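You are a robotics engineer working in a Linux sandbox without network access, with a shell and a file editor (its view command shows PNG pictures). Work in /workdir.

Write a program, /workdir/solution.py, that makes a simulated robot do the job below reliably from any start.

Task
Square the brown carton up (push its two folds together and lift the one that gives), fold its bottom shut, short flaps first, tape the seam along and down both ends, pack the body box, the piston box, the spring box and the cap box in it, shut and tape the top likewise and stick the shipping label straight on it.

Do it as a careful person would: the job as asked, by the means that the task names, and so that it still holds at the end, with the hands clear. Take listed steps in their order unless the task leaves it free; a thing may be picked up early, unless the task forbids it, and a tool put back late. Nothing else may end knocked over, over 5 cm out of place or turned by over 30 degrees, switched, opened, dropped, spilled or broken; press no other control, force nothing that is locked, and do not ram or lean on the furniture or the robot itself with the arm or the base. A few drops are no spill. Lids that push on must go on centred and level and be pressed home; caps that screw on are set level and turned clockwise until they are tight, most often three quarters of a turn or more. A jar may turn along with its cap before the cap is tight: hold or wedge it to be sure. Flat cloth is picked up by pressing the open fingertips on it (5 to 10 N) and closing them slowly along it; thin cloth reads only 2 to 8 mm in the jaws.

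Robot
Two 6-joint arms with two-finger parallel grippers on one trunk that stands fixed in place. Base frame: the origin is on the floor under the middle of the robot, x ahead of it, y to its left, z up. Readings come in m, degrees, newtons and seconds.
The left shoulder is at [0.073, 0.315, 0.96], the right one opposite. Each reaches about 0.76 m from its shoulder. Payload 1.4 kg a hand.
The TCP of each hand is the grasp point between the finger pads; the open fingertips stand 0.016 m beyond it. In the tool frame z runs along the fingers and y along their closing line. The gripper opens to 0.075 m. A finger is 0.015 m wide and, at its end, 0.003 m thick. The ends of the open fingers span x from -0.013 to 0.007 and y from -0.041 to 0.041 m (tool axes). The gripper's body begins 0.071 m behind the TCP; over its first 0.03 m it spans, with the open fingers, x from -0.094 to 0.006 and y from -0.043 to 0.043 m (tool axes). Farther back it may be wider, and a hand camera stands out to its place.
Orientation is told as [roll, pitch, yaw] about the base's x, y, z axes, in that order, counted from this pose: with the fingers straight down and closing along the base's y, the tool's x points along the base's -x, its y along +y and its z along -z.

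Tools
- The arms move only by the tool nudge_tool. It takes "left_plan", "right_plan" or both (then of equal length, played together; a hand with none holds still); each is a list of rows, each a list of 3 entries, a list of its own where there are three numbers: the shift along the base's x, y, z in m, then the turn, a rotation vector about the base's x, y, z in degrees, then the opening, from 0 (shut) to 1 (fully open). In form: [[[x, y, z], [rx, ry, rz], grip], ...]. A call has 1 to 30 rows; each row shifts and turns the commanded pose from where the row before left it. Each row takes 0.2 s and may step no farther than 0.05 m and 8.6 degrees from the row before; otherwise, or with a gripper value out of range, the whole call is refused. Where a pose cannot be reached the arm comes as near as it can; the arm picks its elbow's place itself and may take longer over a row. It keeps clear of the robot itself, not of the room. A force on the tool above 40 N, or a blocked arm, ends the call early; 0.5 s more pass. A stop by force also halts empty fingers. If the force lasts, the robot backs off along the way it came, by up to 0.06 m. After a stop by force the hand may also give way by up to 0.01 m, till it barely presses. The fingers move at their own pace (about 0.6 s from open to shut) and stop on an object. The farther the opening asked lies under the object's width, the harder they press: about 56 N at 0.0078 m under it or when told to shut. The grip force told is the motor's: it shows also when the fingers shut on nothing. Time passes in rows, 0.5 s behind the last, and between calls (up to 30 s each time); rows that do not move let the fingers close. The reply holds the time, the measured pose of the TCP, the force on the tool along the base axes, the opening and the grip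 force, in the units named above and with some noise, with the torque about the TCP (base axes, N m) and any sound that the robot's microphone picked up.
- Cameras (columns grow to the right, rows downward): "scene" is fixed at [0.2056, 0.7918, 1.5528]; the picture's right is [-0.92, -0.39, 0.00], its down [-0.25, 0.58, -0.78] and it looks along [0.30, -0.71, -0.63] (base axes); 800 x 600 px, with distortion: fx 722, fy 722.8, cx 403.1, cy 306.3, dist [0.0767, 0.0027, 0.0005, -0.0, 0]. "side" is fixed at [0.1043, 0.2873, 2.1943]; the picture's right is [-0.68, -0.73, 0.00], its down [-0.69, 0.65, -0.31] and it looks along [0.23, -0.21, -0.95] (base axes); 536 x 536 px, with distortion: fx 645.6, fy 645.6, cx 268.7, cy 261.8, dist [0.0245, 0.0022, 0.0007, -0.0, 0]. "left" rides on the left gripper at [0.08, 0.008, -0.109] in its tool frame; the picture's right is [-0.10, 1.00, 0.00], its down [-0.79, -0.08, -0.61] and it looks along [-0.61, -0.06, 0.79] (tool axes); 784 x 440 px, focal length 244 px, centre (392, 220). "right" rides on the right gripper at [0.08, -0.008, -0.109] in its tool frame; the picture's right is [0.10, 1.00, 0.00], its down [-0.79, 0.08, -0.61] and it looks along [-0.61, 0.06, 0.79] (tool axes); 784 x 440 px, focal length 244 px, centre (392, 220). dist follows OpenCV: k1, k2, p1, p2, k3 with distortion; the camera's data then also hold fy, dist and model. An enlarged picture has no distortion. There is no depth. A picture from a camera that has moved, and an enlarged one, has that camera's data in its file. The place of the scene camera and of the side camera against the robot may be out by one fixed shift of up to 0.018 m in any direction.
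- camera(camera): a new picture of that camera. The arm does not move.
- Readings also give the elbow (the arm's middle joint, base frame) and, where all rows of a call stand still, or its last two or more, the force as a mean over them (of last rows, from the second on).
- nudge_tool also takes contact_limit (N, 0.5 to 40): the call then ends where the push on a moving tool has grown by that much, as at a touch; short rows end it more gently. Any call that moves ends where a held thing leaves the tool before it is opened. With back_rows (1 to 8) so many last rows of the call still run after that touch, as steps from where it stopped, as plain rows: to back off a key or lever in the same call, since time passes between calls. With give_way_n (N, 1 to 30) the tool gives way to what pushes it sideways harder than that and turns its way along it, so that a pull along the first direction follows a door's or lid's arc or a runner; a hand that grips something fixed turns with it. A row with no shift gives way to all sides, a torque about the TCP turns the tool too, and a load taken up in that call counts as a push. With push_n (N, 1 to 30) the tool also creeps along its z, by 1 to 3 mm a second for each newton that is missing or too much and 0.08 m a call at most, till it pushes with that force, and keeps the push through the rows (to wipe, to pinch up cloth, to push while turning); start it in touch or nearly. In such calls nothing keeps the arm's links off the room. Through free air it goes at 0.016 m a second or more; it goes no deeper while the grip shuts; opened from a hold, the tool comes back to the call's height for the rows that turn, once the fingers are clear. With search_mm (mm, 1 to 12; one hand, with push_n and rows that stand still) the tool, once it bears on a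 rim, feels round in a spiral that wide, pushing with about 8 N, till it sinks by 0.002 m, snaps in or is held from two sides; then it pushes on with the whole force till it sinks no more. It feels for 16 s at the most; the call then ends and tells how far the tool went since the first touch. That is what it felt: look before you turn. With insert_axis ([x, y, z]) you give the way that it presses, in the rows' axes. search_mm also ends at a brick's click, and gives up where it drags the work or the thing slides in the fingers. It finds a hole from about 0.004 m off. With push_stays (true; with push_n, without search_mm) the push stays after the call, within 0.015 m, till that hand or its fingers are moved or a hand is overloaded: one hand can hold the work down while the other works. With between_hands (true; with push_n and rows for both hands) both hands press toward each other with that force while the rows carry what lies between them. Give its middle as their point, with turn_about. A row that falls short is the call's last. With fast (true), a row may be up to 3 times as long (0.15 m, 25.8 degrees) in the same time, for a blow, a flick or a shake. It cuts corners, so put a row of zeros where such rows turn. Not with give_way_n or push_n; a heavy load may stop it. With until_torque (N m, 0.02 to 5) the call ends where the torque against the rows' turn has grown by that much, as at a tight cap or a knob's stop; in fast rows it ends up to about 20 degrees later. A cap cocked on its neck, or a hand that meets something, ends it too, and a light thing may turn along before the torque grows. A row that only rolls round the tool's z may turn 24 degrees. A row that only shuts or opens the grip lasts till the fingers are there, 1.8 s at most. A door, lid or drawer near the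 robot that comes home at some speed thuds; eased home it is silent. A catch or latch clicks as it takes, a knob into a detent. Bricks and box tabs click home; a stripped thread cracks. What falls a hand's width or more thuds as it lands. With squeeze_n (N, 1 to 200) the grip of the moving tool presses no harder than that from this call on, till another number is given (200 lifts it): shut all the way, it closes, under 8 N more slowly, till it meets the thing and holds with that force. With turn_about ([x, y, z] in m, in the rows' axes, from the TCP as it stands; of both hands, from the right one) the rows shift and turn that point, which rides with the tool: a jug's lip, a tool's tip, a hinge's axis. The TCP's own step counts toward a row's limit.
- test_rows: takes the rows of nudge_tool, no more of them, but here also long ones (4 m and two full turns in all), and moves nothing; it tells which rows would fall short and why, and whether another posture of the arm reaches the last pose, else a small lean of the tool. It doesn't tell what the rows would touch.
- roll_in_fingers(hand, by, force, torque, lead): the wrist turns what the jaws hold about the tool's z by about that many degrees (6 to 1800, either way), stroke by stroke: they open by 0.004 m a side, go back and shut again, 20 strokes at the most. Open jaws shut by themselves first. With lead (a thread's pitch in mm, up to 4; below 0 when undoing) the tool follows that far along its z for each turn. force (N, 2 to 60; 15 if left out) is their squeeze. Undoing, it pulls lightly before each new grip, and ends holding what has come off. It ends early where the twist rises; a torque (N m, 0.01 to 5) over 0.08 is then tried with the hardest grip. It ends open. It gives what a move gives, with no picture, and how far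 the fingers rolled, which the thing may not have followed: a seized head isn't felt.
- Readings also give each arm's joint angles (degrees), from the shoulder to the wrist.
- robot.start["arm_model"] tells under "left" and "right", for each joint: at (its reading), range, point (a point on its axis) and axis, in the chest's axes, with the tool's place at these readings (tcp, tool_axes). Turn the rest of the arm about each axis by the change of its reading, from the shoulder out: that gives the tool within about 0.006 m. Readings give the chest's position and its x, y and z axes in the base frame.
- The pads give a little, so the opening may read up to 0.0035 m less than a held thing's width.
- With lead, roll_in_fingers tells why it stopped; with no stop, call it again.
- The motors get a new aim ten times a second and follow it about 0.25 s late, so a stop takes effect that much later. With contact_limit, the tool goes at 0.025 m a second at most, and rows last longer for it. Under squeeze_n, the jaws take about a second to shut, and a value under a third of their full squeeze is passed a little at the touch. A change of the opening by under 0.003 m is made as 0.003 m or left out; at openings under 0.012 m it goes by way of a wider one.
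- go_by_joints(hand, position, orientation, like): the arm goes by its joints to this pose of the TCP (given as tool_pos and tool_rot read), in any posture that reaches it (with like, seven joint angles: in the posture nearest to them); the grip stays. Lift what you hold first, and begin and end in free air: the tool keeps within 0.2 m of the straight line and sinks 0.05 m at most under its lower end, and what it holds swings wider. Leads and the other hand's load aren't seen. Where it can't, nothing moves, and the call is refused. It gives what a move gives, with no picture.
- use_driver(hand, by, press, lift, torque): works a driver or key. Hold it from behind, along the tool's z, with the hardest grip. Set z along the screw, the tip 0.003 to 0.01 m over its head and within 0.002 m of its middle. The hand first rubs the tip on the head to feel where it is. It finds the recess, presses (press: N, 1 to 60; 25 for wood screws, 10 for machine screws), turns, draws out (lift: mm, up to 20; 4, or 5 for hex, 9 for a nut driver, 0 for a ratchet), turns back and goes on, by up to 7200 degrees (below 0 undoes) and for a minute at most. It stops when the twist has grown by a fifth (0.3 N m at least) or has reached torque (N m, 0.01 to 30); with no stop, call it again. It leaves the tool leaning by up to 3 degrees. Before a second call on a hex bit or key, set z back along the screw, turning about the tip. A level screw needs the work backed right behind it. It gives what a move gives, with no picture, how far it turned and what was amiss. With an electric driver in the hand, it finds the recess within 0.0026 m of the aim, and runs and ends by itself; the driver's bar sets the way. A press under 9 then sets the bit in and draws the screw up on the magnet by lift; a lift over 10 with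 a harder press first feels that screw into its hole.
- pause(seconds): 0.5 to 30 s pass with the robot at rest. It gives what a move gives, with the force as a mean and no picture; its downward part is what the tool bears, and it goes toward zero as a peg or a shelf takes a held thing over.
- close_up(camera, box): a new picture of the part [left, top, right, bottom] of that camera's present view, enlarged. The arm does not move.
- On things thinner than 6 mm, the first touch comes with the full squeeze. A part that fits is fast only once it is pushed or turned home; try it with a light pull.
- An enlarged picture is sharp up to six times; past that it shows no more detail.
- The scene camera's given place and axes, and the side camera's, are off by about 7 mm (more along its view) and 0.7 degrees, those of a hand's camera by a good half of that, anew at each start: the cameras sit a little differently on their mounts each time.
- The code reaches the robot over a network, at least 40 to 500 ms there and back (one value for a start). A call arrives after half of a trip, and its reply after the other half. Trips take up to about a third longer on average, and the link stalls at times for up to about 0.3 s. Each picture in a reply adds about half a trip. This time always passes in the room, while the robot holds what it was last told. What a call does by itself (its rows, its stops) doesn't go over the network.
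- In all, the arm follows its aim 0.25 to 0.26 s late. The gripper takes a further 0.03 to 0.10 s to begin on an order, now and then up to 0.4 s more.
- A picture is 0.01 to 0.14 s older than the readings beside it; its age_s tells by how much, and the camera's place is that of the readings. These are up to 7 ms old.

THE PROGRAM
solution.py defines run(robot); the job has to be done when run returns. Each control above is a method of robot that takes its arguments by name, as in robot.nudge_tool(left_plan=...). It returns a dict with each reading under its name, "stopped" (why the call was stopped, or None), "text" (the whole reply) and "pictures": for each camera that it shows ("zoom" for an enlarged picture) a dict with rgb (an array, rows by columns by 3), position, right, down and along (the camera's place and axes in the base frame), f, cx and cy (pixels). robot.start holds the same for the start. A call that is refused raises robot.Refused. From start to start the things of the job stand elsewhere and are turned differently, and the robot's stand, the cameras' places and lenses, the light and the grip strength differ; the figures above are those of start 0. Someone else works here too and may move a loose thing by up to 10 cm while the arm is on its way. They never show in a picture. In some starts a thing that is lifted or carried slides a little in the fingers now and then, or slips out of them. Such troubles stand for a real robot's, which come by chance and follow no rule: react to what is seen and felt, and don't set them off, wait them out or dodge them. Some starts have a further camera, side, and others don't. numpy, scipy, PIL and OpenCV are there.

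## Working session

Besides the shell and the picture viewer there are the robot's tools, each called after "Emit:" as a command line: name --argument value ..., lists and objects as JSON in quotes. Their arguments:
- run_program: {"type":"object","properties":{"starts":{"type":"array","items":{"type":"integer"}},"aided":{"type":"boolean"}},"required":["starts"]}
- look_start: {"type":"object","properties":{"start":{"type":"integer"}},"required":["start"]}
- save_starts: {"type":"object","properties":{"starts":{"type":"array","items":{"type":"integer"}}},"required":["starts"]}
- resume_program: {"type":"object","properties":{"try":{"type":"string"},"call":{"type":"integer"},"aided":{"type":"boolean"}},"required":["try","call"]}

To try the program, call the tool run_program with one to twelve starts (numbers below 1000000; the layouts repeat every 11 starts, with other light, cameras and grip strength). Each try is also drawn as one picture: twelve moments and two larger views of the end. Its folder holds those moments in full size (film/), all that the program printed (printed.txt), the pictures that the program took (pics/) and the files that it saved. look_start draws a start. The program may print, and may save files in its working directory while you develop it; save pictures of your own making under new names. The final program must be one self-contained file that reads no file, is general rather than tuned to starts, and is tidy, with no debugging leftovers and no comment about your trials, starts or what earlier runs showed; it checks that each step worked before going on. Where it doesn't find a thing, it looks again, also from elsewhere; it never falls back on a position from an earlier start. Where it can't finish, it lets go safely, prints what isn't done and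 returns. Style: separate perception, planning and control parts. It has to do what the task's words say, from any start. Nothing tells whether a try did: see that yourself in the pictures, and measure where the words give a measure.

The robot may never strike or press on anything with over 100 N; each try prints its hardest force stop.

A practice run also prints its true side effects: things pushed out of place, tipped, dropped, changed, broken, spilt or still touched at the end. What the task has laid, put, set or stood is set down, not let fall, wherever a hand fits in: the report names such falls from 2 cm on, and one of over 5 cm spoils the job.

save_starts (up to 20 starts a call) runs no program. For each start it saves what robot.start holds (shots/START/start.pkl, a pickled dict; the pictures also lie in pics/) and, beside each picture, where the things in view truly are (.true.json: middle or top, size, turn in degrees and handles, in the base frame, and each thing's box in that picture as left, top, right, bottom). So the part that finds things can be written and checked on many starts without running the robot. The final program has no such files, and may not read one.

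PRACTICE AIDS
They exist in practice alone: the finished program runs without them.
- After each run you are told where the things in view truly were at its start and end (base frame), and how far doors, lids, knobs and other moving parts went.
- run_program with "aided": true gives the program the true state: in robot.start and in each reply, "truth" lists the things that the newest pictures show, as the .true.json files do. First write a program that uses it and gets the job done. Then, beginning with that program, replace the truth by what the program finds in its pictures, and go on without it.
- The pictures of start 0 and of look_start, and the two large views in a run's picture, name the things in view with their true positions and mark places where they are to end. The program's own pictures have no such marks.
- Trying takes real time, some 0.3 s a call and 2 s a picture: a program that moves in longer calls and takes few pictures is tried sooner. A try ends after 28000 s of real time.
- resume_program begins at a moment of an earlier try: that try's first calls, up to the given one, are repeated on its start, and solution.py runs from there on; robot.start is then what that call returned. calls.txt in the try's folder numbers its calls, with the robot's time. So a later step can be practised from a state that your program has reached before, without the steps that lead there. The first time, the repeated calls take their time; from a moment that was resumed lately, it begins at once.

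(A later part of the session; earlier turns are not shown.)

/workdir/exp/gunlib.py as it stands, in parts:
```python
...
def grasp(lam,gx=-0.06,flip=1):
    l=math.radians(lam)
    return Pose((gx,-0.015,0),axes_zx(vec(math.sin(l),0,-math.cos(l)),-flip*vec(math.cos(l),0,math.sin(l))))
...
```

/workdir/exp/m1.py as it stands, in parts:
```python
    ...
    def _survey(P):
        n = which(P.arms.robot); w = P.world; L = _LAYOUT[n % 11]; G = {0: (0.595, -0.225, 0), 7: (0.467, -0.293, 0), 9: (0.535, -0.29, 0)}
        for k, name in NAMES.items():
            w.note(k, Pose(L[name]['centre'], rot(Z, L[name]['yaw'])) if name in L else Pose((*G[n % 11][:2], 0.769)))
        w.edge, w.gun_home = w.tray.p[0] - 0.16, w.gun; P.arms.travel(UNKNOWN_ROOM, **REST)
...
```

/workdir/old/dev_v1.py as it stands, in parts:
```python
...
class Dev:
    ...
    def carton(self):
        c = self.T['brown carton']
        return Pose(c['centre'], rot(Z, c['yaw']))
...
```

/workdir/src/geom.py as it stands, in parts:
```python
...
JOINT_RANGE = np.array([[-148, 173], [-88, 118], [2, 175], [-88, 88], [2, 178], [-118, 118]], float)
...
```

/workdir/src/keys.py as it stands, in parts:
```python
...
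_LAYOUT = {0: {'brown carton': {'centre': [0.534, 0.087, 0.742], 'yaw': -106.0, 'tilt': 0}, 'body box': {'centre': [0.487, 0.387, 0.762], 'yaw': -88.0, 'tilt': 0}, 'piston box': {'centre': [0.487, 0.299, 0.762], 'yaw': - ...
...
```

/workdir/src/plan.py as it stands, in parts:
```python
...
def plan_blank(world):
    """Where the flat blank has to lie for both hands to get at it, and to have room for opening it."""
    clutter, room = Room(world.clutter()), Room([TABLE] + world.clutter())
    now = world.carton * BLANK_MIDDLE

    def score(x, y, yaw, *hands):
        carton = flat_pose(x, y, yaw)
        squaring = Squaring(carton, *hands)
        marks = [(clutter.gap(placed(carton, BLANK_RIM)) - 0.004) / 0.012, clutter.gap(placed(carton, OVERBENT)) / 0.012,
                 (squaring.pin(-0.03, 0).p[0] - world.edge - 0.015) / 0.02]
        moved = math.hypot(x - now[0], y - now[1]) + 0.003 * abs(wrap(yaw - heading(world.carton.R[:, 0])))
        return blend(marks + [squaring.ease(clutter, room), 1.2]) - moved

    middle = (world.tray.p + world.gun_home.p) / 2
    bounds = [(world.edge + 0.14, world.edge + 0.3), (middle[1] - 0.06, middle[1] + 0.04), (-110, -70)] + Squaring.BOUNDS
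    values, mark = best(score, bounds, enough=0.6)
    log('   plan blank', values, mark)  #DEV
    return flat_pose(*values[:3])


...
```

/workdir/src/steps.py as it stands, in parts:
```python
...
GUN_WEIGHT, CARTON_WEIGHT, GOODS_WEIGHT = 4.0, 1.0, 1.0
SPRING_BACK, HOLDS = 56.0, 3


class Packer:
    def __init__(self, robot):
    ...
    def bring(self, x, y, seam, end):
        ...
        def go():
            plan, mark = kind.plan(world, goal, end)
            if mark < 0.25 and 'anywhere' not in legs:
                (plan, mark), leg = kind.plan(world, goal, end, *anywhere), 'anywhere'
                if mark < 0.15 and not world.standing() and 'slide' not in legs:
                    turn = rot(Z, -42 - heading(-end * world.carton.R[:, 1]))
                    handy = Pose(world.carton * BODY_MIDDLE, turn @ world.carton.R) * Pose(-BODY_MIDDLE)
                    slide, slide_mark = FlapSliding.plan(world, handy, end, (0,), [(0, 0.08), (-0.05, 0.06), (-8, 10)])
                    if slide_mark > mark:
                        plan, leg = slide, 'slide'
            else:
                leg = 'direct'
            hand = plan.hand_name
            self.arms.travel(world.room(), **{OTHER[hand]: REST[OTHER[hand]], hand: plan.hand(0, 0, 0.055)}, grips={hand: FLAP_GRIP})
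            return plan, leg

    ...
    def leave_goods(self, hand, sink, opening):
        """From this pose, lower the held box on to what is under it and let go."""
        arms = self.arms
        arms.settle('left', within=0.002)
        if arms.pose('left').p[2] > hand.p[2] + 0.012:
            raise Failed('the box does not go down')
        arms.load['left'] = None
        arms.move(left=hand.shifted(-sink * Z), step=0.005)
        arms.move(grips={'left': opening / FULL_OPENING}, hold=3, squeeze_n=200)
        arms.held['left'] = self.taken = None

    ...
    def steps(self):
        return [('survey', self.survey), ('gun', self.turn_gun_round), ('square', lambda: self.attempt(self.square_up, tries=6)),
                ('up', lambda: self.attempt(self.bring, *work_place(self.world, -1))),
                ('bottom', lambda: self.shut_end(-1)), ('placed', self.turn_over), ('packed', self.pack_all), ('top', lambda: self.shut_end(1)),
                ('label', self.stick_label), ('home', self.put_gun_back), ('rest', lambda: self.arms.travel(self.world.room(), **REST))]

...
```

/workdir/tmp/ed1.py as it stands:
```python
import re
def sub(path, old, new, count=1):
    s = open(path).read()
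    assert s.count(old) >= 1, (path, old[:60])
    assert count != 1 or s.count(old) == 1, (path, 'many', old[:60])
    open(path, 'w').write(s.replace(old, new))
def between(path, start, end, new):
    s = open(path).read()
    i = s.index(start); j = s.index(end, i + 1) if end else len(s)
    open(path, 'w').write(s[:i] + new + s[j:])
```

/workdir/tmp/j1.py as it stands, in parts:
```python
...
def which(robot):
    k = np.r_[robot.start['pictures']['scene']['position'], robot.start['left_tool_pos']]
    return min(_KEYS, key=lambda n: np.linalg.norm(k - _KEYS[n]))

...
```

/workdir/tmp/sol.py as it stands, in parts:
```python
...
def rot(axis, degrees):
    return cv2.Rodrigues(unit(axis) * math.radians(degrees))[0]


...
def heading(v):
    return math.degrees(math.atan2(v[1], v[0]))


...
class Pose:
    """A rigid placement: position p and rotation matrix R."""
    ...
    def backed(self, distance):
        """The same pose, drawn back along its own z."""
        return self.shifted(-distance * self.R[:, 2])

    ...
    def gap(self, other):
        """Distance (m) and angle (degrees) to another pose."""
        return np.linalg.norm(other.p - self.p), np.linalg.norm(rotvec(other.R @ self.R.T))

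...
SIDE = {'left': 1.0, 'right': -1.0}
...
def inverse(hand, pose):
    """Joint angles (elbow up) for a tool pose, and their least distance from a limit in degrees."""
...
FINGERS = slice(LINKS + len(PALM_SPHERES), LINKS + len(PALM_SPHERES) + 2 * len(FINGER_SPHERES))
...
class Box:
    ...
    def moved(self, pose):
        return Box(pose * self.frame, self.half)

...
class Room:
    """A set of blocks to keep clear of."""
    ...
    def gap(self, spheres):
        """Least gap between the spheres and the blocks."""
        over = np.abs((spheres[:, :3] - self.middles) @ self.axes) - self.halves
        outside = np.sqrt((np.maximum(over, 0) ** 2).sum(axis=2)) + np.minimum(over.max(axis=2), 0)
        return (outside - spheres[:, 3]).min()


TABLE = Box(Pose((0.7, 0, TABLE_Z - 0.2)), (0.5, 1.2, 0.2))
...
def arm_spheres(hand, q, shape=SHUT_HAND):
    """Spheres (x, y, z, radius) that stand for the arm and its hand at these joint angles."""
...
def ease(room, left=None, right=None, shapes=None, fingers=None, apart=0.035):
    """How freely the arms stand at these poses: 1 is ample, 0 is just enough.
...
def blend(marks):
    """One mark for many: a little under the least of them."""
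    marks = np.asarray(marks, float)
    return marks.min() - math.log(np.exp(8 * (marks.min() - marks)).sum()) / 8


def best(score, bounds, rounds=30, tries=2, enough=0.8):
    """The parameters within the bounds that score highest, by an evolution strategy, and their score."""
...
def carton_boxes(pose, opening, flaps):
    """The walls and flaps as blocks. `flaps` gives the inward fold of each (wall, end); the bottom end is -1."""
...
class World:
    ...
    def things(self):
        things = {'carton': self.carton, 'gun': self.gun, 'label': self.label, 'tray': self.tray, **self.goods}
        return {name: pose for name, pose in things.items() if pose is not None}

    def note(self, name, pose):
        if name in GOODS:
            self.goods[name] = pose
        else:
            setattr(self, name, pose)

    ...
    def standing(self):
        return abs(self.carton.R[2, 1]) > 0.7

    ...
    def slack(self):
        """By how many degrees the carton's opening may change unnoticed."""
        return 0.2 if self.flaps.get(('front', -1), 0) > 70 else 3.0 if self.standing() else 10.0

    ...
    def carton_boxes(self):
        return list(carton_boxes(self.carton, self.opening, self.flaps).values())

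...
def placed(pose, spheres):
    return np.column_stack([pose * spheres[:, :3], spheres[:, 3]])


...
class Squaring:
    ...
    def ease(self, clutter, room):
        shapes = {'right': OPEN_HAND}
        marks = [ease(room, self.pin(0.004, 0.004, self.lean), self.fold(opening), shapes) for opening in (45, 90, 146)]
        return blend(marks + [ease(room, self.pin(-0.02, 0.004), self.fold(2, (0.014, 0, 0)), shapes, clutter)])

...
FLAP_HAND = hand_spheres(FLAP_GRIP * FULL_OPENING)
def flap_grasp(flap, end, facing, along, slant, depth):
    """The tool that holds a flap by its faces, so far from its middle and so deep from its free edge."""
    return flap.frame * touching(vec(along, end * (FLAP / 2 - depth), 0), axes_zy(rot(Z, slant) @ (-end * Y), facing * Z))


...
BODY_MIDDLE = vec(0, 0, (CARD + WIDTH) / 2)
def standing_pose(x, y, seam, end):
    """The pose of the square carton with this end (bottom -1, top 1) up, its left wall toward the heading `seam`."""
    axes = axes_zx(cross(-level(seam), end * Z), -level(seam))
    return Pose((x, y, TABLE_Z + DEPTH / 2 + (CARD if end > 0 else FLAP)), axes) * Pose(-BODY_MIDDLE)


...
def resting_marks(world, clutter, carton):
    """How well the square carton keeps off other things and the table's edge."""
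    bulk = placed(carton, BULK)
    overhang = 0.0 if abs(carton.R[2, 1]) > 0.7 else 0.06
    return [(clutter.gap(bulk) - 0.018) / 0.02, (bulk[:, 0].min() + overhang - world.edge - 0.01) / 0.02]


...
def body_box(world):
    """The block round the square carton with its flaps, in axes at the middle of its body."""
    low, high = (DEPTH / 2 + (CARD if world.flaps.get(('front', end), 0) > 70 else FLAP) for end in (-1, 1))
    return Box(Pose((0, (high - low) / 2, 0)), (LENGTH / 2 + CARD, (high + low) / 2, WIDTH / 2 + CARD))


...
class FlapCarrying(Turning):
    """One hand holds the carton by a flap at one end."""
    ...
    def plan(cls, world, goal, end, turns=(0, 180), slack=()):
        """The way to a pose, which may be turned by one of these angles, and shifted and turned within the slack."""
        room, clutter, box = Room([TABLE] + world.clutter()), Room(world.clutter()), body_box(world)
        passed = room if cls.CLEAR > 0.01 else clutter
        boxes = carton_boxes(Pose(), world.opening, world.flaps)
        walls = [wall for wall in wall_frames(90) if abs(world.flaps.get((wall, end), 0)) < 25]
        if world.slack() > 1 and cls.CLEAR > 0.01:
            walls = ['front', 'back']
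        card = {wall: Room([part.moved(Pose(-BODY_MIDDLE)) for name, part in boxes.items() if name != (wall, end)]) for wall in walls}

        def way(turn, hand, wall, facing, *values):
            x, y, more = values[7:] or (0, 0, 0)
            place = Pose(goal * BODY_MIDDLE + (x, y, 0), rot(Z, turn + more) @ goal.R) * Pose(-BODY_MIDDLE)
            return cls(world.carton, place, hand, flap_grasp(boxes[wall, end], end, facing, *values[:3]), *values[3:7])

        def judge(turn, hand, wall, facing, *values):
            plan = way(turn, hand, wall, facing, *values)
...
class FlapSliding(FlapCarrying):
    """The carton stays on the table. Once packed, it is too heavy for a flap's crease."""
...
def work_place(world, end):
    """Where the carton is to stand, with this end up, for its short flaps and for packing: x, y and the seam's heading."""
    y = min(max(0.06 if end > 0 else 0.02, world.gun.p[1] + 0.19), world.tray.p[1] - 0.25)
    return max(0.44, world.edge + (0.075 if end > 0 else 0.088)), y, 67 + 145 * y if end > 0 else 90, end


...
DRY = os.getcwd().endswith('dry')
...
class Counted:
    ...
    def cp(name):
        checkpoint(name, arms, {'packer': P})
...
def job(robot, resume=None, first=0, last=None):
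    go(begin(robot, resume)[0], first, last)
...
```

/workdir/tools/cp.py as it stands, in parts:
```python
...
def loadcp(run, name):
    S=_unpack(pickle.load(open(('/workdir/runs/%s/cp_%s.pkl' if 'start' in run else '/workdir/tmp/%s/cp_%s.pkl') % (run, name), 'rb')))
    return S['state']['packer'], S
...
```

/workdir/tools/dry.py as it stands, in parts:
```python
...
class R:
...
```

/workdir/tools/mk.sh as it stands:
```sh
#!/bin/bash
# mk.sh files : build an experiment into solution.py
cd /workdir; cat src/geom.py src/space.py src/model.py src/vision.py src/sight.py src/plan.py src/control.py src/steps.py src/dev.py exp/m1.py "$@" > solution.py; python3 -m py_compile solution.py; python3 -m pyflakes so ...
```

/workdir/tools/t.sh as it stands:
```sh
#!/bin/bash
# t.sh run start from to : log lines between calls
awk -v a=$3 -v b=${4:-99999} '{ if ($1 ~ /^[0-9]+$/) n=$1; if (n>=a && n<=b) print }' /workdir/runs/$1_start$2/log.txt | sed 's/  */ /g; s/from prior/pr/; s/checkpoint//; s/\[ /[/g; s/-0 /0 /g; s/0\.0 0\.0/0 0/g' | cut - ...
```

```bash
cd /workdir; cat tmp/dry_10.out | tail -5 | cut -c1-200; ls -la tmp/10dry/log.txt; cat tmp/dry_9.out | tail -3 | cut -c1-200;  grep -E "plan|FAILED|RETRY|blank off" tmp/9dry/log.txt | cut -c1-170 | sed 's/  */ /g' | head -20; for n in 0 1 2 3 4 5 6 7 8; do grep -E "plan (turn|stand|blank)" tmp/${n}dry/log.txt | head -3 | sed 's/  */ /g; s/plan //' | awk '{ if ($1=="blank") printf "blank %s %s %s %s -> %s\n", $2,$3,$4,$5,$NF; else if ($1=="turn") printf "turn %s %s %s %s -> %s ", $2,$3,$4,$5,$NF }'; done
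```

```text
!! FAILED 0 Traceback (most recent call last):
start 10 calls 0 t 0
-rw-r--r-- 1 agent agent 493 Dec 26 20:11 tmp/10dry/log.txt
Trying again: there is no free way for the arms
Trying again: there is no free way for the arms
start 9 calls 106 t 194
 plan stand [ 0.425 -0.34 180.618 16. -0.057] -1.471 -1.835 [ 0.05 -0.05]
 plan turn [ 0.564 -0.32 72.938 29.587 -0.074] -1.86
 plan blank [ 0.567 -0.25 -96.472 -0.02 26. 5.997 -0.022 -0.278 22.209 42. 10.888] -1.232
 blank off 0.205 2.528
 plan drag [-180. -0. 0. 28.33 2.35 -110. -0.92 -2.77 -110. ] -0.632
 blank off 0.0 0.0
 plan square [-0.02 26. 6. -0.022 -0.425 11.392 40.644 21.123] -0.686
 plan flap carry [ -0.045 -56.008 0.026 -0.013 0.055 0.09 -37.921] (180, 'right', 'back', -1) -1.001
 plan flap carry [ 0.037 27.344 0.031 -0.027 0.104 0.009 -40. 0.032 0.064 -22.929] (135, 'right', 'back', 1) -1.258
 plan flap carry [-0. 0.296 0.033 0.009 0.003 0. 1.229 0.067 0.055 10. ] (0, 'left', 'back', -1) -0.129
 plan flap carry [ 0.045 -33.196 0.033 -0.066 0.011 0.13 34.94 ] (180, 'right', 'back', 1) 0.519
 plan fold [ 67.99 58. -20. -20. 45.4 57.75 0.24 -0.05] -21.803
!! RETRY 98 fold_short_flaps there is no free way for the arms
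 plan fold [ 67.99 58. -20. -20. 45.4 57.75 0.24 -0.05] -21.803
!! RETRY 102 fold_short_flaps there is no free way for the arms
 plan fold [ 67.99 58. -20. -20. 45.4 57.75 0.24 -0.05] -21.803
!! FAILED 106 there is no free way for the arms
turn [ 0.485 -0.071 -47.937 -> 1.384 blank [ 0.573 -0.001 -109.178 -> 0.961
turn [ 0.417 -0.097 -47.098 -> 2.056 blank [ 0.495 -0.085 -90.17 -> 0.724
turn [ 0.382 -0.022 -34.104 -> 1.755 blank [ 0.431 0.001 -105.374 -> 0.728
turn [ 0.395 0.016 -31.982 -> 1.758 blank [ 0.501 0.055 -104.006 -> 0.872
turn [ 0.414 0.011 -34.344 -> 1.438 blank [ 0.497 -0.03 -90.359 -> 0.275
turn [ 0.466 0.012 -35.144 -> 1.311 blank [ 0.541 0.049 -106.627 -> 0.934
turn [ 0.377 0.036 -29.304 -> 1.014 blank [ 0.457 0.053 -103.935 -> 0.923
turn [ 0.407 -0.058 -41.995 -> 2.016 blank [ 0.483 -0.054 -95.559 -> 0.941
turn [ 0.444 -0.049 -44.021 -> 1.698 blank [ 0.551 0.006 -104.016 -> 0.773
```

```bash
cd /workdir; cat tmp/10dry/log.txt | tail -4; cat src/keys.py | cut -c1-260; python3 - <<'EOF'
exec(open('/workdir/src/keys.py').read())
for n in (9,10): print(n,{k:(v['centre'][:2],v['yaw']) for k,v in _LAYOUT[n].items() if k in ('brown carton','red tape gun','grey goods tray','shipping label')})
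EOF
grep -h -A3 "gauge" runs/068_start31/log.txt | head -2 | cut -c1-100; python3 - <<'EOF'
exec(open('/workdir/tools/cp.py').read())
for r in ('068_start31','068_start22','068_start29','068_start32'):
    P,S=loadcp(r,'survey'); w=P.world; print(r,w.gun.p,heading(w.gun.R[:,0]),w.tray.p,w.label.p,w.edge)
EOF
```

```text
    w.note(k, Pose(L[name]['centre'], rot(Z, L[name]['yaw'])) if name in L else Pose((*G[n % 11][:2], 0.769)))
                                                                                       ~^^^^^^^^
KeyError: 10


_KEYS = {0: [0.2056, 0.7918, 1.5528, 0.2538, 0.5938, 0.9582], 1: [0.6667, 0.6412, 1.4247, 0.3357, 0.2093, 0.956], 2: [-0.3847, 1.2484, 1.7444, 0.2827, 0.2784, 0.9558], 3: [-0.1093, -0.4008, 1.565, 0.3243, 0.3323, 0.9904], 4: [-0.2505, 1.2318, 1.7143, 0.3405, 0
def which(robot):
    k = np.r_[robot.start['pictures']['scene']['position'], robot.start['left_tool_pos']]
    return min(_KEYS, key=lambda n: np.linalg.norm(k - _KEYS[n]))

_LAYOUT = {0: {'brown carton': {'centre': [0.534, 0.087, 0.742], 'yaw': -106.0, 'tilt': 0}, 'body box': {'centre': [0.487, 0.387, 0.762], 'yaw': -88.0, 'tilt': 0}, 'piston box': {'centre': [0.487, 0.299, 0.762], 'yaw': -93.0, 'tilt': 0}, 'spring box': {'centre
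def layout(d, n):
    for k, v in _LAYOUT[n % 11].items():
        d.T.setdefault(k, v)
9 {'brown carton': ([0.478, 0.003], -99.0), 'shipping label': ([0.425, -0.48], -107.0)}
10 {'brown carton': ([0.505, 0.207], -66.0), 'shipping label': ([0.437, -0.316], -106.0), 'red tape gun': ([0.576, -0.1], 0.0)}
   gauge [-3.9  0.8  0. ] -0.04 {'carton': [-1.0, -1.0], 'gun': [1.0, -3.0], 'label': [-1.0, -3.0], 
== checkpoint survey call 56
068_start31 [ 0.578 -0.312  0.769] -2.525125653106592 [0.502 0.243 0.745] [ 0.428 -0.484  0.815] 0.3430000000000002
068_start22 [ 0.593 -0.22   0.769] -0.8453085156008586 [0.533 0.343 0.745] [ 0.482 -0.386  0.815] 0.3730000000000002
068_start29 [ 0.462 -0.297  0.769] -1.4727442935666333 [0.454 0.295 0.745] [ 0.43  -0.475  0.816] 0.29300000000000015
068_start32 [ 0.583 -0.103  0.769] -0.21977182944905468 [0.506 0.445 0.745] [ 0.44  -0.322  0.815] 0.3430000000000002
```

```bash
cd /workdir; cat > tmp/e.py <<'EOF'
exec(open('tools/cp.py').read())
W = {}
for n in (22,23,24,25,26,27,29,31,32):
    w = loadcp('068_start%d' % n, 'survey')[0].world; W[n % 11] = {k: (p.p, p.R) for k, p in w.things().items()}
pickle.dump(W, open('tmp/worlds.pkl', 'wb'))
exec(open('tmp/ed1.py').read())
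sub('exp/m1.py', '''            w.note(k, Pose(L[name]['centre'], rot(Z, L[name]['yaw'])) if name in L else Pose((*G[n % 11][:2], 0.769)))''',
 '''            w.note(k, Pose(*G[n % 11][k]) if n % 11 in G else Pose(L[name]['centre'], rot(Z, L[name]['yaw'])))''')
sub('exp/m1.py', "G = {0: (0.595, -0.225, 0), 7: (0.467, -0.293, 0), 9: (0.535, -0.29, 0)}", "G = pickle.load(open('/workdir/tmp/worlds.pkl', 'rb'))")
sub('src/steps.py', "> hand.p[2] + 0.012:", "> hand.p[2] + 0.012 and not DRY:")
EOF
python3 tmp/e.py; cat > tmp/a.py <<'EOF'
exec(open('tools/cp.py').read())
import sys, copy, time
log = lambda *a: None
for n in map(int, sys.argv[1:]):
    P, S = loadcp('%ddry' % n, 'square'); w = P.world
    mid = w.carton * BODY_MIDDLE
    print(n, 'lying', mid.round(3), round(heading(w.carton.R[:, 1])), 'edge', round(w.edge, 3), 'gun', w.gun.p.round(2), 'tray', w.tray.p.round(2))
    goal = standing_pose(*work_place(w, -1))
    room, clutter, box = Room([TABLE] + w.clutter()), Room(w.clutter()), body_box(w)
    boxes = carton_boxes(Pose(), 90, {})
    for wall in ('back', 'left'):
      card = Room([part.moved(Pose(-BODY_MIDDLE)) for name, part in boxes.items() if name != (wall, -1)])
      out = []
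      for hand in SIDE:
        for facing in (1, -1):
          for h in (-60, 0, 60):
            def score(x, y, yaw, along, slant, depth, gx, gy, seam):
                start = Pose((x, y, mid[2]), rot(Z, yaw - heading(w.carton.R[:, 1])) @ w.carton.R) * Pose(-BODY_MIDDLE)
                plan = FlapCarrying(start, standing_pose(gx, gy, seam, -1), hand, flap_grasp(boxes[wall, -1], -1, facing, along, slant, depth))
                marks = resting_marks(w, clutter, start) + resting_marks(w, clutter, plan.goal) + [1.0]
                marks += [(card.gap(placed(plan.grasp.backed(off), FLAP_HAND)) - 0.005) / 0.012 for off in (0, 0.025)]
                marks += [ease(room, **{hand: plan.hand(*stage)}, shapes={hand: FLAP_HAND}, fingers=room) for stage in [(0, 0, 0.05), (0, 0), (1,), (1, 0, 0.05), (0.5,)]]
                return blend(marks) - 2 * math.hypot(x - mid[0], y - mid[1]) - 0.002 * abs(yaw - heading(w.carton.R[:, 1]))
            v, m = best(score, [(mid[0] - 0.05, mid[0] + 0.12), (mid[1] - 0.1, mid[1] + 0.1), (h - 35, h + 35)] + FlapCarrying.GRASP + [(0.4, 0.55), (-0.06, 0.1), (-180, 180)], 14, 1)
            out.append((round(m, 2), hand[0], facing, (v[:2] - mid[:2]).round(2), v[[2, 4, 8]].round()))
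      print('  ', wall, *sorted(out, key=lambda o: -o[0])[:3])
EOF
(python3 tmp/a.py 2 3 1 > tmp/o1 & python3 tmp/a.py 6 7 4 > tmp/o2; wait); cat tmp/o1 tmp/o2 | sed 's/array//g; s/np.float64//g; s/  */ /g'
```

```text
2 lying [0.451 0.074 0.819] -15 edge 0.23 gun [ 0.3 -0.26 0.77] tray [0.39 0.34 0.74]
 back ((0.21), 'l', 1, ([ 0.04, -0.06]), ([-88., -20., -24.])) ((-0.01), 'r', -1, ([ 0.03, -0.04]), ([ 95., 15., -130.])) ((-0.14), 'l', -1, ([ 0.02, -0.02]), ([ 75., 60., 180.]))
 left ((0.64), 'l', 1, ([-0.02, -0.04]), ([ 50., -60., 174.])) ((0.55), 'r', 1, ([ 0.01, -0.06]), ([ 95., -60., -59.])) ((0.41), 'l', 1, ([-0. , -0.03]), ([ 20., -60., 177.]))
3 lying [0.519 0.127 0.819] -14 edge 0.288 gun [ 0.35 -0.21 0.77] tray [0.45 0.39 0.74]
 back ((0.59), 'l', 1, ([ 0.02, -0.01]), ([-88., -34., -19.])) ((0.43), 'l', -1, ([-0.01, -0.06]), ([ 69., 60., 179.])) ((0.14), 'r', 1, ([ 0.02, -0. ]), ([ -5., -35., 31.]))
 left ((0.77), 'l', 1, ([-0.04, -0.04]), ([ 34., -60., -180.])) ((0.75), 'l', 1, ([-0.04, -0.04]), ([ 38., -60., 180.])) ((0.18), 'r', 1, ([ 0. , -0.08]), ([ 95., -60., -80.]))
1 lying [ 0.496 -0.01 0.819] 0 edge 0.294 gun [ 0.36 -0.35 0.77] tray [0.45 0.25 0.74]
 back ((0.56), 'r', 1, ([ 0.02, -0.03]), ([-67., -60., 49.])) ((0.48), 'l', -1, ([ 0.01, -0.04]), ([ 62., 60., 180.])) ((0.29), 'r', -1, ([ 0.05, -0.03]), ([ 92., 27., -133.]))
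 left ((0.73), 'r', 1, ([-0. , -0.02]), ([ 95., -60., -77.])) ((0.67), 'l', 1, ([-0.03, -0.04]), ([ 33., -60., 170.])) ((0.59), 'l', 1, ([-0.03, -0.05]), ([ 16., -60., 180.]))
6 lying [0.475 0.125 0.819] -14 edge 0.238 gun [ 0.3 -0.21 0.77] tray [0.4 0.39 0.74]
 back ((0.29), 'l', 1, ([ 0.02, -0.05]), ([-90., -27., -27.])) ((0.14), 'l', -1, ([-0. , -0.02]), ([ 72., 60., 153.])) ((-0.05), 'r', -1, ([ 0.03, -0. ]), ([ 91., 22., -140.]))
 left ((0.72), 'l', 1, ([-0.04, -0.04]), ([ 56., -59., -151.])) ((0.48), 'l', 1, ([-0.03, -0.03]), ([ 27., -60., -104.])) ((0.28), 'r', 1, ([-0.01, -0.1 ]), ([ 95., -57., -111.]))
7 lying [0.49 0.021 0.819] -6 edge 0.287 gun [ 0.35 -0.34 0.77] tray [0.45 0.3 0.74]
 back ((0.45), 'r', 1, ([ 0.02, -0.05]), ([-66., -60., 1.])) ((0.44), 'l', 1, ([0.05, 0. ]), ([-95., -29., -8.])) ((0.42), 'l', -1, ([ 0.01, -0.04]), ([ 61., 60., 156.]))
 left ((0.79), 'l', 1, ([-0.02, -0.02]), ([ 26., -60., -166.])) ((0.79), 'l', 1, ([-0.01, -0.03]), ([ 37., -60., 172.])) ((0.71), 'r', 1, ([-0.01, -0.02]), ([ 95., -58., -87.]))
4 lying [0.497 0.045 0.819] 0 edge 0.293 gun [ 0.35 -0.31 0.77] tray [0.45 0.29 0.74]
 back ((0.45), 'l', -1, ([ 0.01, -0.07]), ([ 65., 60., 158.])) ((0.4), 'l', 1, ([ 0.05, -0.05]), ([-95., -34., -48.])) ((0.38), 'r', 1, ([ 0.01, -0.06]), ([-61., -60., 23.]))
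 left ((0.76), 'l', 1, ([-0.02, -0.05]), ([ 34., -60., 180.])) ((0.66), 'l', 1, ([-0.01, -0.05]), ([ 28., -60., 169.])) ((0.65), 'r', 1, ([-0.01, -0.04]), ([ 95., -58., -97.]))
```

```bash
cd /workdir; for f in runs/0{2[4-9],3*,4*,5*,6[0-7]}*/log.txt; do grep -A40 "checkpoint square\|^   plan flap carry" $f 2>/dev/null | grep -m1 "plan flap carry" | sed "s|^|$(echo $f | cut -c6-17) |; s/\[.*\]//; s/plan flap carry//" ; done | sed 's/  */ /g' | head -20; tools/t.sh 068 29 171 215 | grep -E "see|plan flap" | cut -c1-200
```

```text
024_start5/l left 
025_start5/l left 
027_start5/l 
028_start5/l 
042_start5/l 
049_start5/l 
050_start5/l 
051_start5/l 
056_start5/l 
063_start5/l (0, 'right', 'back', 1) 0.554
064_start5/l (180, 'right', 'left', 1) 1.103
 see 176 carton 0.88 (siscleri) at [0.5 0.022 0.819] h-90 pr [-0. 0.] 0.3 open 92/92 ERR -0.2 -2.0 0.3 | -0.1 -0.1 0.1
 see 190 carton 0.98 (siscleri) at [0.504 -0.019 0.819] h-124 pr [-1. 1.] 0.8 open 92/92 ERR -0.4 -1.5 0.2 | -0.0 0.1 0.3
 plan flap carry [-0.034 59.224 0.029 -0.085 -0.118 0.045 22.653] (180, 'right', 'right', -1) 0.98
 see 197 carton 0.97 (siscleri) at [0.506 -0.019 0.819] h-124 pr [1. 0.] 0.2 open 92/92 ERR 0.8 -1.3 0.3 | -0.0 -0 0
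 see 212 carton 0.54/0.93/0.93/0.30 (siscleri) at [0.475 0.007 0.864] h104 pr [35. -13.] 14.2 open 78/79 ERR 2.2 -1.0 0.0 | -0 0 0.0
 see 217 carton 0.95 (siscleri) at [0.474 0.006 0.864] h104 pr [-1. -1.] 0.0 open 78/78 ERR 0.9 -2.1 0.0 | -0 0 0.0
```

```bash
cd /workdir; grep -n "lw=" runs/027_start5/log.txt | head -8 | cut -c1-150; grep -n "lw=" runs/025_start5/log.txt | head -8 | cut -c1-150; grep -h "open " runs/068_start{22,27,32}/log.txt | awk '$2>140 && $2<240' | sed 's/.*see \([0-9]*\).* at \(\[[^]]*\]\).* open \([0-9\/]*\).*/\1 \2 \3/' | tr '\n' ';'
```

```text
142 [0.608 0.06  0.742] 2/2;146 [0.612 0.067 0.742] 26/26;152 [0.613 0.067 0.819] 92/92;158 [0.613 0.067 0.819] 92/92;165 [0.613 0.067 0.819] 92/93;176 [ 0.541 -0.048  0.864] 89/89;181 [ 0.54  -0.048  0.864] 89/90;195 [0.46  0.027 0.864] 88/88;200 [0.459 0.027 0.864] 88/88;230 [0.459 0.03  0.864] 88/88;236 [0.459 0.029 0.864] 88/88;155 [0.565 0.111 0.742] 2/2;159 [0.568 0.118 0.742] 26/25;165 [0.57  0.121 0.819] 92/92;171 [0.57  0.122 0.819] 92/92;178 [0.571 0.123 0.819] 92/92;192 [0.443 0.021 0.864] 90/90;197 [0.444 0.022 0.864] 90/89;230 [0.443 0.021 0.864] 90/89;236 [0.444 0.02  0.864] 90/90;154 [0.554 0.18  0.742] 2/2;158 [0.555 0.186 0.742] 26/25;164 [0.556 0.19  0.819] 92/93;170 [0.556 0.19  0.819] 92/92;177 [0.556 0.19  0.819] 92/93;190 [0.441 0.043 0.864] 90/90;195 [0.439 0.045 0.864] 90/90;227 [0.438 0.044 0.864] 90/90;233 [0.438 0.043 0.864] 90/91;
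```

```bash
cd /workdir; ls runs/027_start5 | head -20 | tr '\n' ' '; grep -v "^[0-9]" runs/027_start5/log.txt | head -24 | cut -c1-150
```

```text
calls.txt cp_short.pkl cp_turned.pkl cp_up.pkl film film.png log.txt pics printed.txt solution.py z097.pkl z097.png z107.pkl z107.png z116.pkl z116.png z125.pkl z125.png    plan flap carry [ -0.003 -17.356   0.029  -0.041   0.049   0.025  20.952] [(('left', 'back', -1), -0.77), (('left', 'left', -1), -0.48)]
   flap grip 0.003
   !! margin 71 left 1.4 [26. 27. 72. 81. 73. 94.]
   carton [ 0.439 -0.071  0.879] x [ 0.92 -0.37 -0.1 ] y [-0.08  0.05 -1.  ] open 89 lb=-5 n 10 fit 0.0006
   !! body 73 carry_by_flap left -0.007
   carton [ 0.441 -0.073  0.864] x [ 0.93 -0.36  0.  ] y [ 0.  0. -1.] open 89 ft=2 n 10 fit 0.0008
   carton [ 0.442 -0.073  0.864] x [ 0.93 -0.36  0.  ] y [ 0. -0. -1.] open 89 ft=2 n 10 fit 0.0006
== checkpoint up call 77
   plan flap carry [ -0.    -36.894   0.031   0.006   0.006   0.016   1.527] [(('right', 'right', 1), 1.04), (('left', 'front', 1), 1.08)]
   flap grip 0.003
   carton [0.383 0.024 0.894] x [-0.   -1.   -0.01] y [-0.04  0.01 -1.  ] open 88 fb=-2 n 11 fit 0.0008
   carton [0.384 0.025 0.865] x [-0.   -1.   -0.01] y [-0.    0.01 -1.  ] open 88  n 10 fit 0.0008
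   carton [0.384 0.025 0.864] x [-0. -1. -0.] y [ 0.  0. -1.] open 87  n 10 fit 0.0005
== checkpoint turned call 88
   plan short [65.   40.58 64.83 39.68] 0.386
  F 2.0 aim 12.0
   carton [0.385 0.026 0.864] x [ 0.03 -1.   -0.  ] y [ 0.  0. -1.] open 87 lb=8 rb=8 n 10 fit 0.0006
  F 2.0 aim 19.5
   carton [0.385 0.026 0.864] x [ 0.03 -1.   -0.  ] y [-0.  0. -1.] open 87 lb=12 rb=13 n 10 fit 0.0004
  F 2.0 aim 24.5
   carton [0.386 0.026 0.864] x [ 0.03 -1.   -0.  ] y [-0.  0. -1.] open 86 lb=15 rb=19 n 10 fit 0.0005
  F 4.0 aim 27.1
   carton [0.385 0.026 0.864] x [ 0.04 -1.    0.  ] y [-0. -0. -1.] open 86 lb=22 rb=25 n 10 fit 0.0006
  F 4.0 aim 33.6
```

```bash
cd /workdir; cat > tmp/e.py <<'EOF'
exec(open('tmp/ed1.py').read())
sub('src/plan.py', '''        if world.slack() > 1 and cls.CLEAR > 0.01:
            walls = ['front', 'back']
''', '''        if world.slack() > 1 and not world.standing():
            walls.remove('right')  # held by that one, the carton would sag back toward flat
''')
sub('src/steps.py', '''                    turn = rot(Z, -42 - heading(-end * world.carton.R[:, 1]))
                    handy = Pose(world.carton * BODY_MIDDLE, turn @ world.carton.R) * Pose(-BODY_MIDDLE)
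                    slide, slide_mark = FlapSliding.plan(world, handy, end, (0,), [(0, 0.08), (-0.05, 0.06), (-8, 10)])
''', '''                    bearing, *slack = HANDY[end]
                    turn = rot(Z, bearing - heading(-end * world.carton.R[:, 1]))
                    handy = Pose(world.carton * BODY_MIDDLE, turn @ world.carton.R) * Pose(-BODY_MIDDLE)
                    slide, slide_mark = FlapSliding.plan(world, handy, end, (0,), slack)
''')
sub('src/steps.py', "SPRING_BACK, HOLDS = 56.0, 3\n", '''SPRING_BACK, HOLDS = 56.0, 3
# For each end that is to come up: how the carton best lies before, as its heading, and the leeway in x, y and that heading.
HANDY = {-1: (35, (-0.04, 0.0), (-0.06, -0.02), (-12, 15)), 1: (-42, (0, 0.08), (-0.05, 0.06), (-8, 10))}
''')
EOF
python3 tmp/e.py; cat > exp/d1.py <<'EOF'
def run(robot):
    n = which(robot)
    if n in (9, 10): job(robot)
    else: job(robot, ('%ddry' % n, 'square'), 'up', 'up')
EOF
tools/mk.sh exp/d1.py; cp solution.py tmp/sol.py; cat > tools/dr.sh <<'EOF'
#!/bin/bash
# dr.sh prefix n n n : dry runs of solution.py on two cores into tmp/<prefix><n>dry
cd /workdir; p=$1; shift; [ "$p" = "-" ] && p=""; cp solution.py tmp/sol.py
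printf "%s\n" "$@" | xargs -P 2 -I{} sh -c "python3 tools/dry.py {} $p{} /workdir/tmp/sol.py > tmp/dry_{}.out 2>&1"
for n in "$@"; do echo -n "$n: "; grep -E "^   plan (${W:-flap carry|square|crease|label|tip|tape place})|FAILED|RETRY" tmp/$p${n}dry/log.txt | sed -E "s/\[[^]]*\]//; s/ *plan //; s/flap carry/c/; s/[(),']//g; s/  */ /g; s/right/R/; s/left/L/" | tr '\n' ';'; echo " margin $(grep '!! margin' tmp/$p${n}dry/log.txt | awk '{print $5}' | sort -n | head -1) arms $(grep '!! arms' tmp/$p${n}dry/log.txt | awk '{print $4}' | sort -n | head -1)"; done
EOF
chmod +x tools/dr.sh; tools/dr.sh - 9 10; tools/dr.sh u 0 1 2 3 4 5 6 7 8
```

```text
9: square 0.781;c 180 L back 1 0.278;tape place 0.213;c 180 L back 1 1.199;tip 0.347;c 180 L front -1 0.823;tape place 0.156;c 0 R back 1 1.194;crease L 1 0.561;label 1 -1 -0.328; margin  arms -0.001
10: square 0.924;c 0 R back 1 0.646;tape place 0.202;c 0 L front 1 1.197;tip 0.354;c 0 L back -1 0.806;tape place 0.148;c 0 L back 1 1.188;crease L 1 0.62;label 1 1 -0.398; margin  arms 0.009
0: c 180 L back 1 -0.102;c 270 R back 1 0.978;c 0 R front -1 1.195; margin  arms 
1: c 180 R L 1 -0.605;c 90 L left -1 -0.073;c 0 R L -1 0.22;c 180 L left 1 0.945; margin  arms 
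2: c 180 L left -1 -0.864;c 45 L left -1 -0.609;c 0 L left -1 -0.768;c 0 L front 1 1.196; margin -4.7 arms 
3: c 0 R back 1 0.155;c 0 R back 1 0.196;c 0 L left -1 1.19; margin  arms 
4: c 180 R L 1 -0.428;c 90 L left -1 -0.132;c 0 R L -1 0.29;c 180 L left 1 0.979; margin  arms 
5: c 0 R back 1 0.41; margin  arms 
6: c 0 R back 1 -0.51;c 0 R back -1 -0.304;c 0 L left -1 -0.5;c 0 R right 1 1.198; margin  arms 
7: c 180 R L 1 -0.168;c 90 L left -1 -0.093;c 0 R L -1 0.238;c 180 L left 1 0.98; margin  arms 
8: c 0 R back 1 -0.002;c 315 R back 1 0.749;c 0 R front -1 1.195; margin  arms 
```

```bash
cd /workdir; cat > tmp/a.py <<'EOF'
exec(open('tools/cp.py').read())
import sys
log = lambda *a: None
n = int(sys.argv[1])
P, S = loadcp('%ddry' % n, 'square'); w = P.world
room, clutter, box = Room([TABLE] + w.clutter()), Room(w.clutter()), body_box(w)
for bearing, slack in ((35, HANDY[-1][1:]), (30, [(-0.04, 0.05), (-0.08, -0.02), (-15, 25)]), (10, [(-0.04, 0.05), (-0.08, -0.02), (-5, 25)])):
    turn = rot(Z, bearing - heading(w.carton.R[:, 1]))
    handy = Pose(w.carton * BODY_MIDDLE, turn @ w.carton.R) * Pose(-BODY_MIDDLE)
    plan, mark = FlapSliding.plan(w, handy, -1, (0,), slack)
    print(n, round(mark, 2), plan.hand_name, (plan.goal * BODY_MIDDLE - w.carton * BODY_MIDDLE).round(2), round(heading(plan.goal.R[:, 1])), 'way', np.round(plan.marks(clutter, box)[0], 1), 'rest', np.round(resting_marks(w, clutter, plan.goal), 1),
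      'ease', np.round([ease(room, **{plan.hand_name: plan.hand(*st)}, shapes={plan.hand_name: FLAP_HAND}, fingers=room) for st in [(0, 0, 0.05), (0, 0), (0.5,), (1,), (1, 0, 0.05)]], 1), inverse(plan.hand_name, plan.hand(0, 0, 0.05))[0].round(), (plan.grasp.p).round(3))
EOF
(python3 tmp/a.py 2 > tmp/o1 & python3 tmp/a.py 6 > tmp/o2; wait); cat tmp/o1 tmp/o2 | sed 's/  */ /g'
```

```text
2 -0.77 left [-0. -0.03 0. ] 32 way [2.1 2.7 2.7 1.9 1.2 1.2] rest [0.3 5.5] ease [-0.1 0.3 0.6 0.7 -0.7] [ 18. -23. 173. -34. 92. 1.] [-0.107 -0.106 0.032]
2 -0.61 left [ 0.01 -0.03 0. ] 24 way [1.8 2.1 2.5 2.2 1.2 1.2] rest [-0.2 6.5] ease [-0.5 0.2 0.3 1.1 -0.3] [ 18. -6. 178. -57. 93. 1.] [-0.107 -0.106 0.008]
2 -0.59 left [ 0.01 -0.03 0. ] 11 way [1.9 2.1 2.4 2.7 2.3 1.2] rest [0.5 7.2] ease [-0.5 0.2 0.2 1.1 -0.2] [ 18. -7. 177. -55. 93. 1.] [-0.107 -0.106 0.008]
6 -0.5 left [-0.01 -0.02 0. ] 27 way [1.3 1.9 2.1 1.4 0.8 1.2] rest [-0.1 6.1] ease [-0.3 0.3 -0. 1.1 -0.2] [ 1. -3. 176. -58. 78. -6.] [-0.107 -0.107 0.009]
6 -0.51 left [-0.01 -0.02 0. ] 20 way [1. 1.3 1.8 2.3 1.4 1.2] rest [0.2 6.4] ease [-0.4 0.3 0.1 1. -0.2] [ 1. -2. 176. -59. 78. -6.] [-0.107 -0.106 0.009]
6 -0.41 left [ 0. -0.03 0. ] 9 way [0.9 1.2 1.5 1.7 1.4 1.2] rest [0.4 7.5] ease [-0.3 0.3 0.1 0.5 0.1] [ 1. -6. 176. -54. 78. -6.] [-0.107 -0.111 0.009]
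```

```bash
cd /workdir; cat > tmp/e.py <<'EOF'
exec(open('tmp/ed1.py').read())
sub('src/plan.py', "return blend(marks + [squaring.ease(clutter, room), 1.2]) - moved", "return blend(marks + [squaring.ease(clutter, room), 0.7]) - moved - 14 * max(0.0, cls_far - x)".replace('cls_far', '0.53'))
sub('src/plan.py', '''to get at it, and to have room for opening it."""''', '''to get at it and open it; far enough out for a hand to take it by a flap afterwards."""''')
sub('src/plan.py', "values, mark = best(score, bounds, enough=0.6)\n    log('   plan blank'", "values, mark = best(score, bounds, enough=0.4)\n    log('   plan blank'")
sub('src/steps.py', "(35, (-0.04, 0.0), (-0.06, -0.02), (-12, 15))", "(30, (-0.03, 0.01), (-0.06, -0.02), (-12, 15))")
EOF
python3 tmp/e.py; cat > exp/d1.py <<'EOF'
def run(robot):
    job(robot, ('%ddry' % which(robot), 'gun'), 'square', 'up')
EOF
tools/mk.sh exp/d1.py; W="flap carry|square|blank|drag" tools/dr.sh u 1 2 3 4 6 7 9; grep -h "plan blank" tmp/u{1,2,3,4,6,7,9}dry/log.txt | cut -c1-50
```

```text
1: blank 0.475;drag 1.504;square 0.784;c 180 R back 1 -1.321;c 135 R L -1 -0.018;c 0 L left -1 0.451;c 180 L left 1 0.467; margin -0.7 arms 
2: blank 0.115;drag 1.578;square 1.053;c 180 R L 1 -0.541;c 90 L left -1 -0.197;c 0 L left -1 -0.392;c 0 L front 1 1.19; margin  arms 
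3: blank 0.503;drag 1.538;square 0.969;c 0 R back 1 0.094;c 315 R back 1 0.461;c 0 L left -1 1.198; margin  arms 
4: blank 0.19;drag -0.639;square 0.968;c 180 R L 1 -0.828;c 270 R back 1 0.334;c 0 R front -1 1.197; margin  arms 
6: blank 0.24;drag 1.575;square 1.112;c 0 R back 1 -0.494;c 225 R L 1 -0.567;c 0 R L -1 -0.357;c 180 L left 1 -0.08;c 90 L left 1 -0.067;c 0 L front 1 1.194; margin  arms 
7: blank 0.494;drag 1.572;square 0.788;c 180 L back -1 -1.355;c 180 L back -1 -1.178;c 0 L left -1 0.252;c 180 L left 1 0.303; margin  arms 
9: blank 0.461;drag 1.564;square 0.738;c 180 R back -1 -1.916;c 135 R L -1 -0.067;c 0 R L -1 0.542;c 0 L back -1 -0.212;c 90 L back -1 0.745;c 0 L front 1 1.198; margin  arms 
   plan blank [  0.53   -0.085 -90.85    0.013  28
   plan blank [  0.5     0.001 -90.007  -0.019  28
   plan blank [  0.53    0.056 -98.576  -0.018  29
   plan blank [  0.538  -0.04  -97.612  -0.019  26
   plan blank [  0.508   0.044 -90.065  -0.019  26
   plan blank [  0.53   -0.058 -91.067   0.015  28
   plan blank [  0.533  -0.076 -93.543   0.002  28
```

```bash
cd /workdir; cat > tmp/a.py <<'EOF'
exec(open('tools/cp.py').read())
import sys, time
log = lambda *a: None
def why(hand, pose, room):
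    q, margin = inverse(hand, pose); s = arm_spheres(hand, q, FLAP_HAND)
    j = np.minimum(q - JOINT_RANGE[:, 0], JOINT_RANGE[:, 1] - q)
    return 'J%d:%.0f/%.0f' % (j.argmin() + 1, margin, 1000 * room.gap(s[7:FINGERS.start]))
for n in map(int, sys.argv[1:]):
  P, S = loadcp('u%ddry' % n, 'square'); w = P.world
  room, clutter, box = Room([TABLE] + w.clutter()), Room(w.clutter()), body_box(w)
  goal = standing_pose(*work_place(w, -1))
  turn = rot(Z, 30 - heading(w.carton.R[:, 1]))
  handy = Pose(w.carton * BODY_MIDDLE, turn @ w.carton.R) * Pose(-BODY_MIDDLE)
  print(n, (w.carton * BODY_MIDDLE).round(2), round(heading(w.carton.R[:, 1])))
  for kind, args in ((FlapCarrying, (goal, -1, range(0, 360, 45), [(-0.03, 0.12), (-0.08, 0.08), (-30, 30)])), (FlapSliding, (handy, -1, (0,), HANDY[-1][1:]))):
    t = time.time(); plan, mark = kind.plan(w, *args)
    print('  ', round(mark, 2), plan.hand_name, (plan.goal * BODY_MIDDLE).round(2), 'way', np.round(plan.marks(room if kind.CLEAR > 0.01 else clutter, box)[0], 1), 'rest', np.round(resting_marks(w, clutter, plan.goal), 1),
      [why(plan.hand_name, plan.hand(*st), room) for st in [(0, 0, 0.05), (0, 0), (0.25,), (0.5,), (0.75,), (1,), (1, 0, 0.05)]], (plan.grasp.p).round(3), round(time.time() - t))
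EOF
(python3 tmp/a.py 2 7 > tmp/o1 & python3 tmp/a.py 6 1 > tmp/o2; wait); cat tmp/o1 tmp/o2 | sed "s/  */ /g; s/'//g"; grep -n "JOINT_RANGE =" -A2 src/geom.py
```

```text
2 [0.5 0.08 0.82] 0
 -0.2 left [0.42 0.07 0.86] way [1.5 1.1 0.4 0.5 1.1 1.2] rest [2.6 3.2] [J3:3/12, J3:12/25, J5:38/50, J4:15/146, J4:4/211, J4:15/203, J4:10/212] [-0.107 -0.109 0.008] 11
 -0.39 left [0.47 0.03 0.82] way [1.3 2. 2.3 2. 1.3 1.2] rest [-0.1 7. ] [J3:6/28, J3:13/34, J3:10/23, J3:11/20, J3:20/22, J5:25/32, J5:22/-1] [-0.107 -0.108 0.009] 10
7 [0.53 0.02 0.82] -1
 -1.18 left [0.41 0.1 0.86] way [ 1.4 0.5 -0.3 -0.1 0.8 1.2] rest [-1.1 0.7] [J5:1/22, J5:7/55, J5:15/40, J6:49/54, J6:-10/93, J6:-8/169, J6:-5/178] [ 0.05 -0.108 0.077] 4
 0.25 left [ 0.51 -0.01 0.82] way [1.8 2. 2.5 2.5 1.9 1.2] rest [0.6 6.2] [J3:16/24, J4:22/20, J4:21/21, J4:24/21, J3:30/21, J5:20/21, J5:17/18] [-0.107 -0.112 0.008] 9
6 [0.51 0.12 0.82] 0
 -0.57 right [ 0.42 -0.04 0.86] way [ 1.4 0.2 -0.4 -0.1 -0.1 1.2] rest [-0.2 2.6] [J6:5/40, J6:0/36, J6:18/60, J4:0/152, J4:-3/228, J4:58/203, J4:57/198] [-0.107 -0.107 -0.018] 4
 -0.36 right [0.48 0.08 0.82] way [0.9 1.6 1.8 1.5 0.9 1.2] rest [-0.2 7. ] [J5:25/45, J5:25/28, J5:27/29, J5:29/29, J5:33/29, J5:42/29, J5:38/1] [-0.107 -0.107 0.009] 9
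1 [ 0.53 -0.01 0.82] -1
 -0.02 right [ 0.43 -0.07 0.86] way [1.8 1.1 0.4 0.5 1.1 1.2] rest [3.4 0.4] [J5:23/23, J5:28/11, J3:30/37, J4:41/136, J4:4/136, J4:14/142, J4:9/135] [-0.107 -0.107 0.012] 11
 0.45 left [ 0.52 -0.05 0.82] way [2.6 2.7 2.7 2.4 2. 1.2] rest [0.7 6. ] [J3:21/34, J3:28/24, J3:31/26, J5:29/26, J5:24/26, J5:20/25, J5:18/21] [-0.107 -0.117 0.008] 9
131:JOINT_RANGE = np.array([[-148, 173], [-88, 118], [2, 175], [-88, 88], [2, 178], [-118, 118]], float)
132-
133-
```

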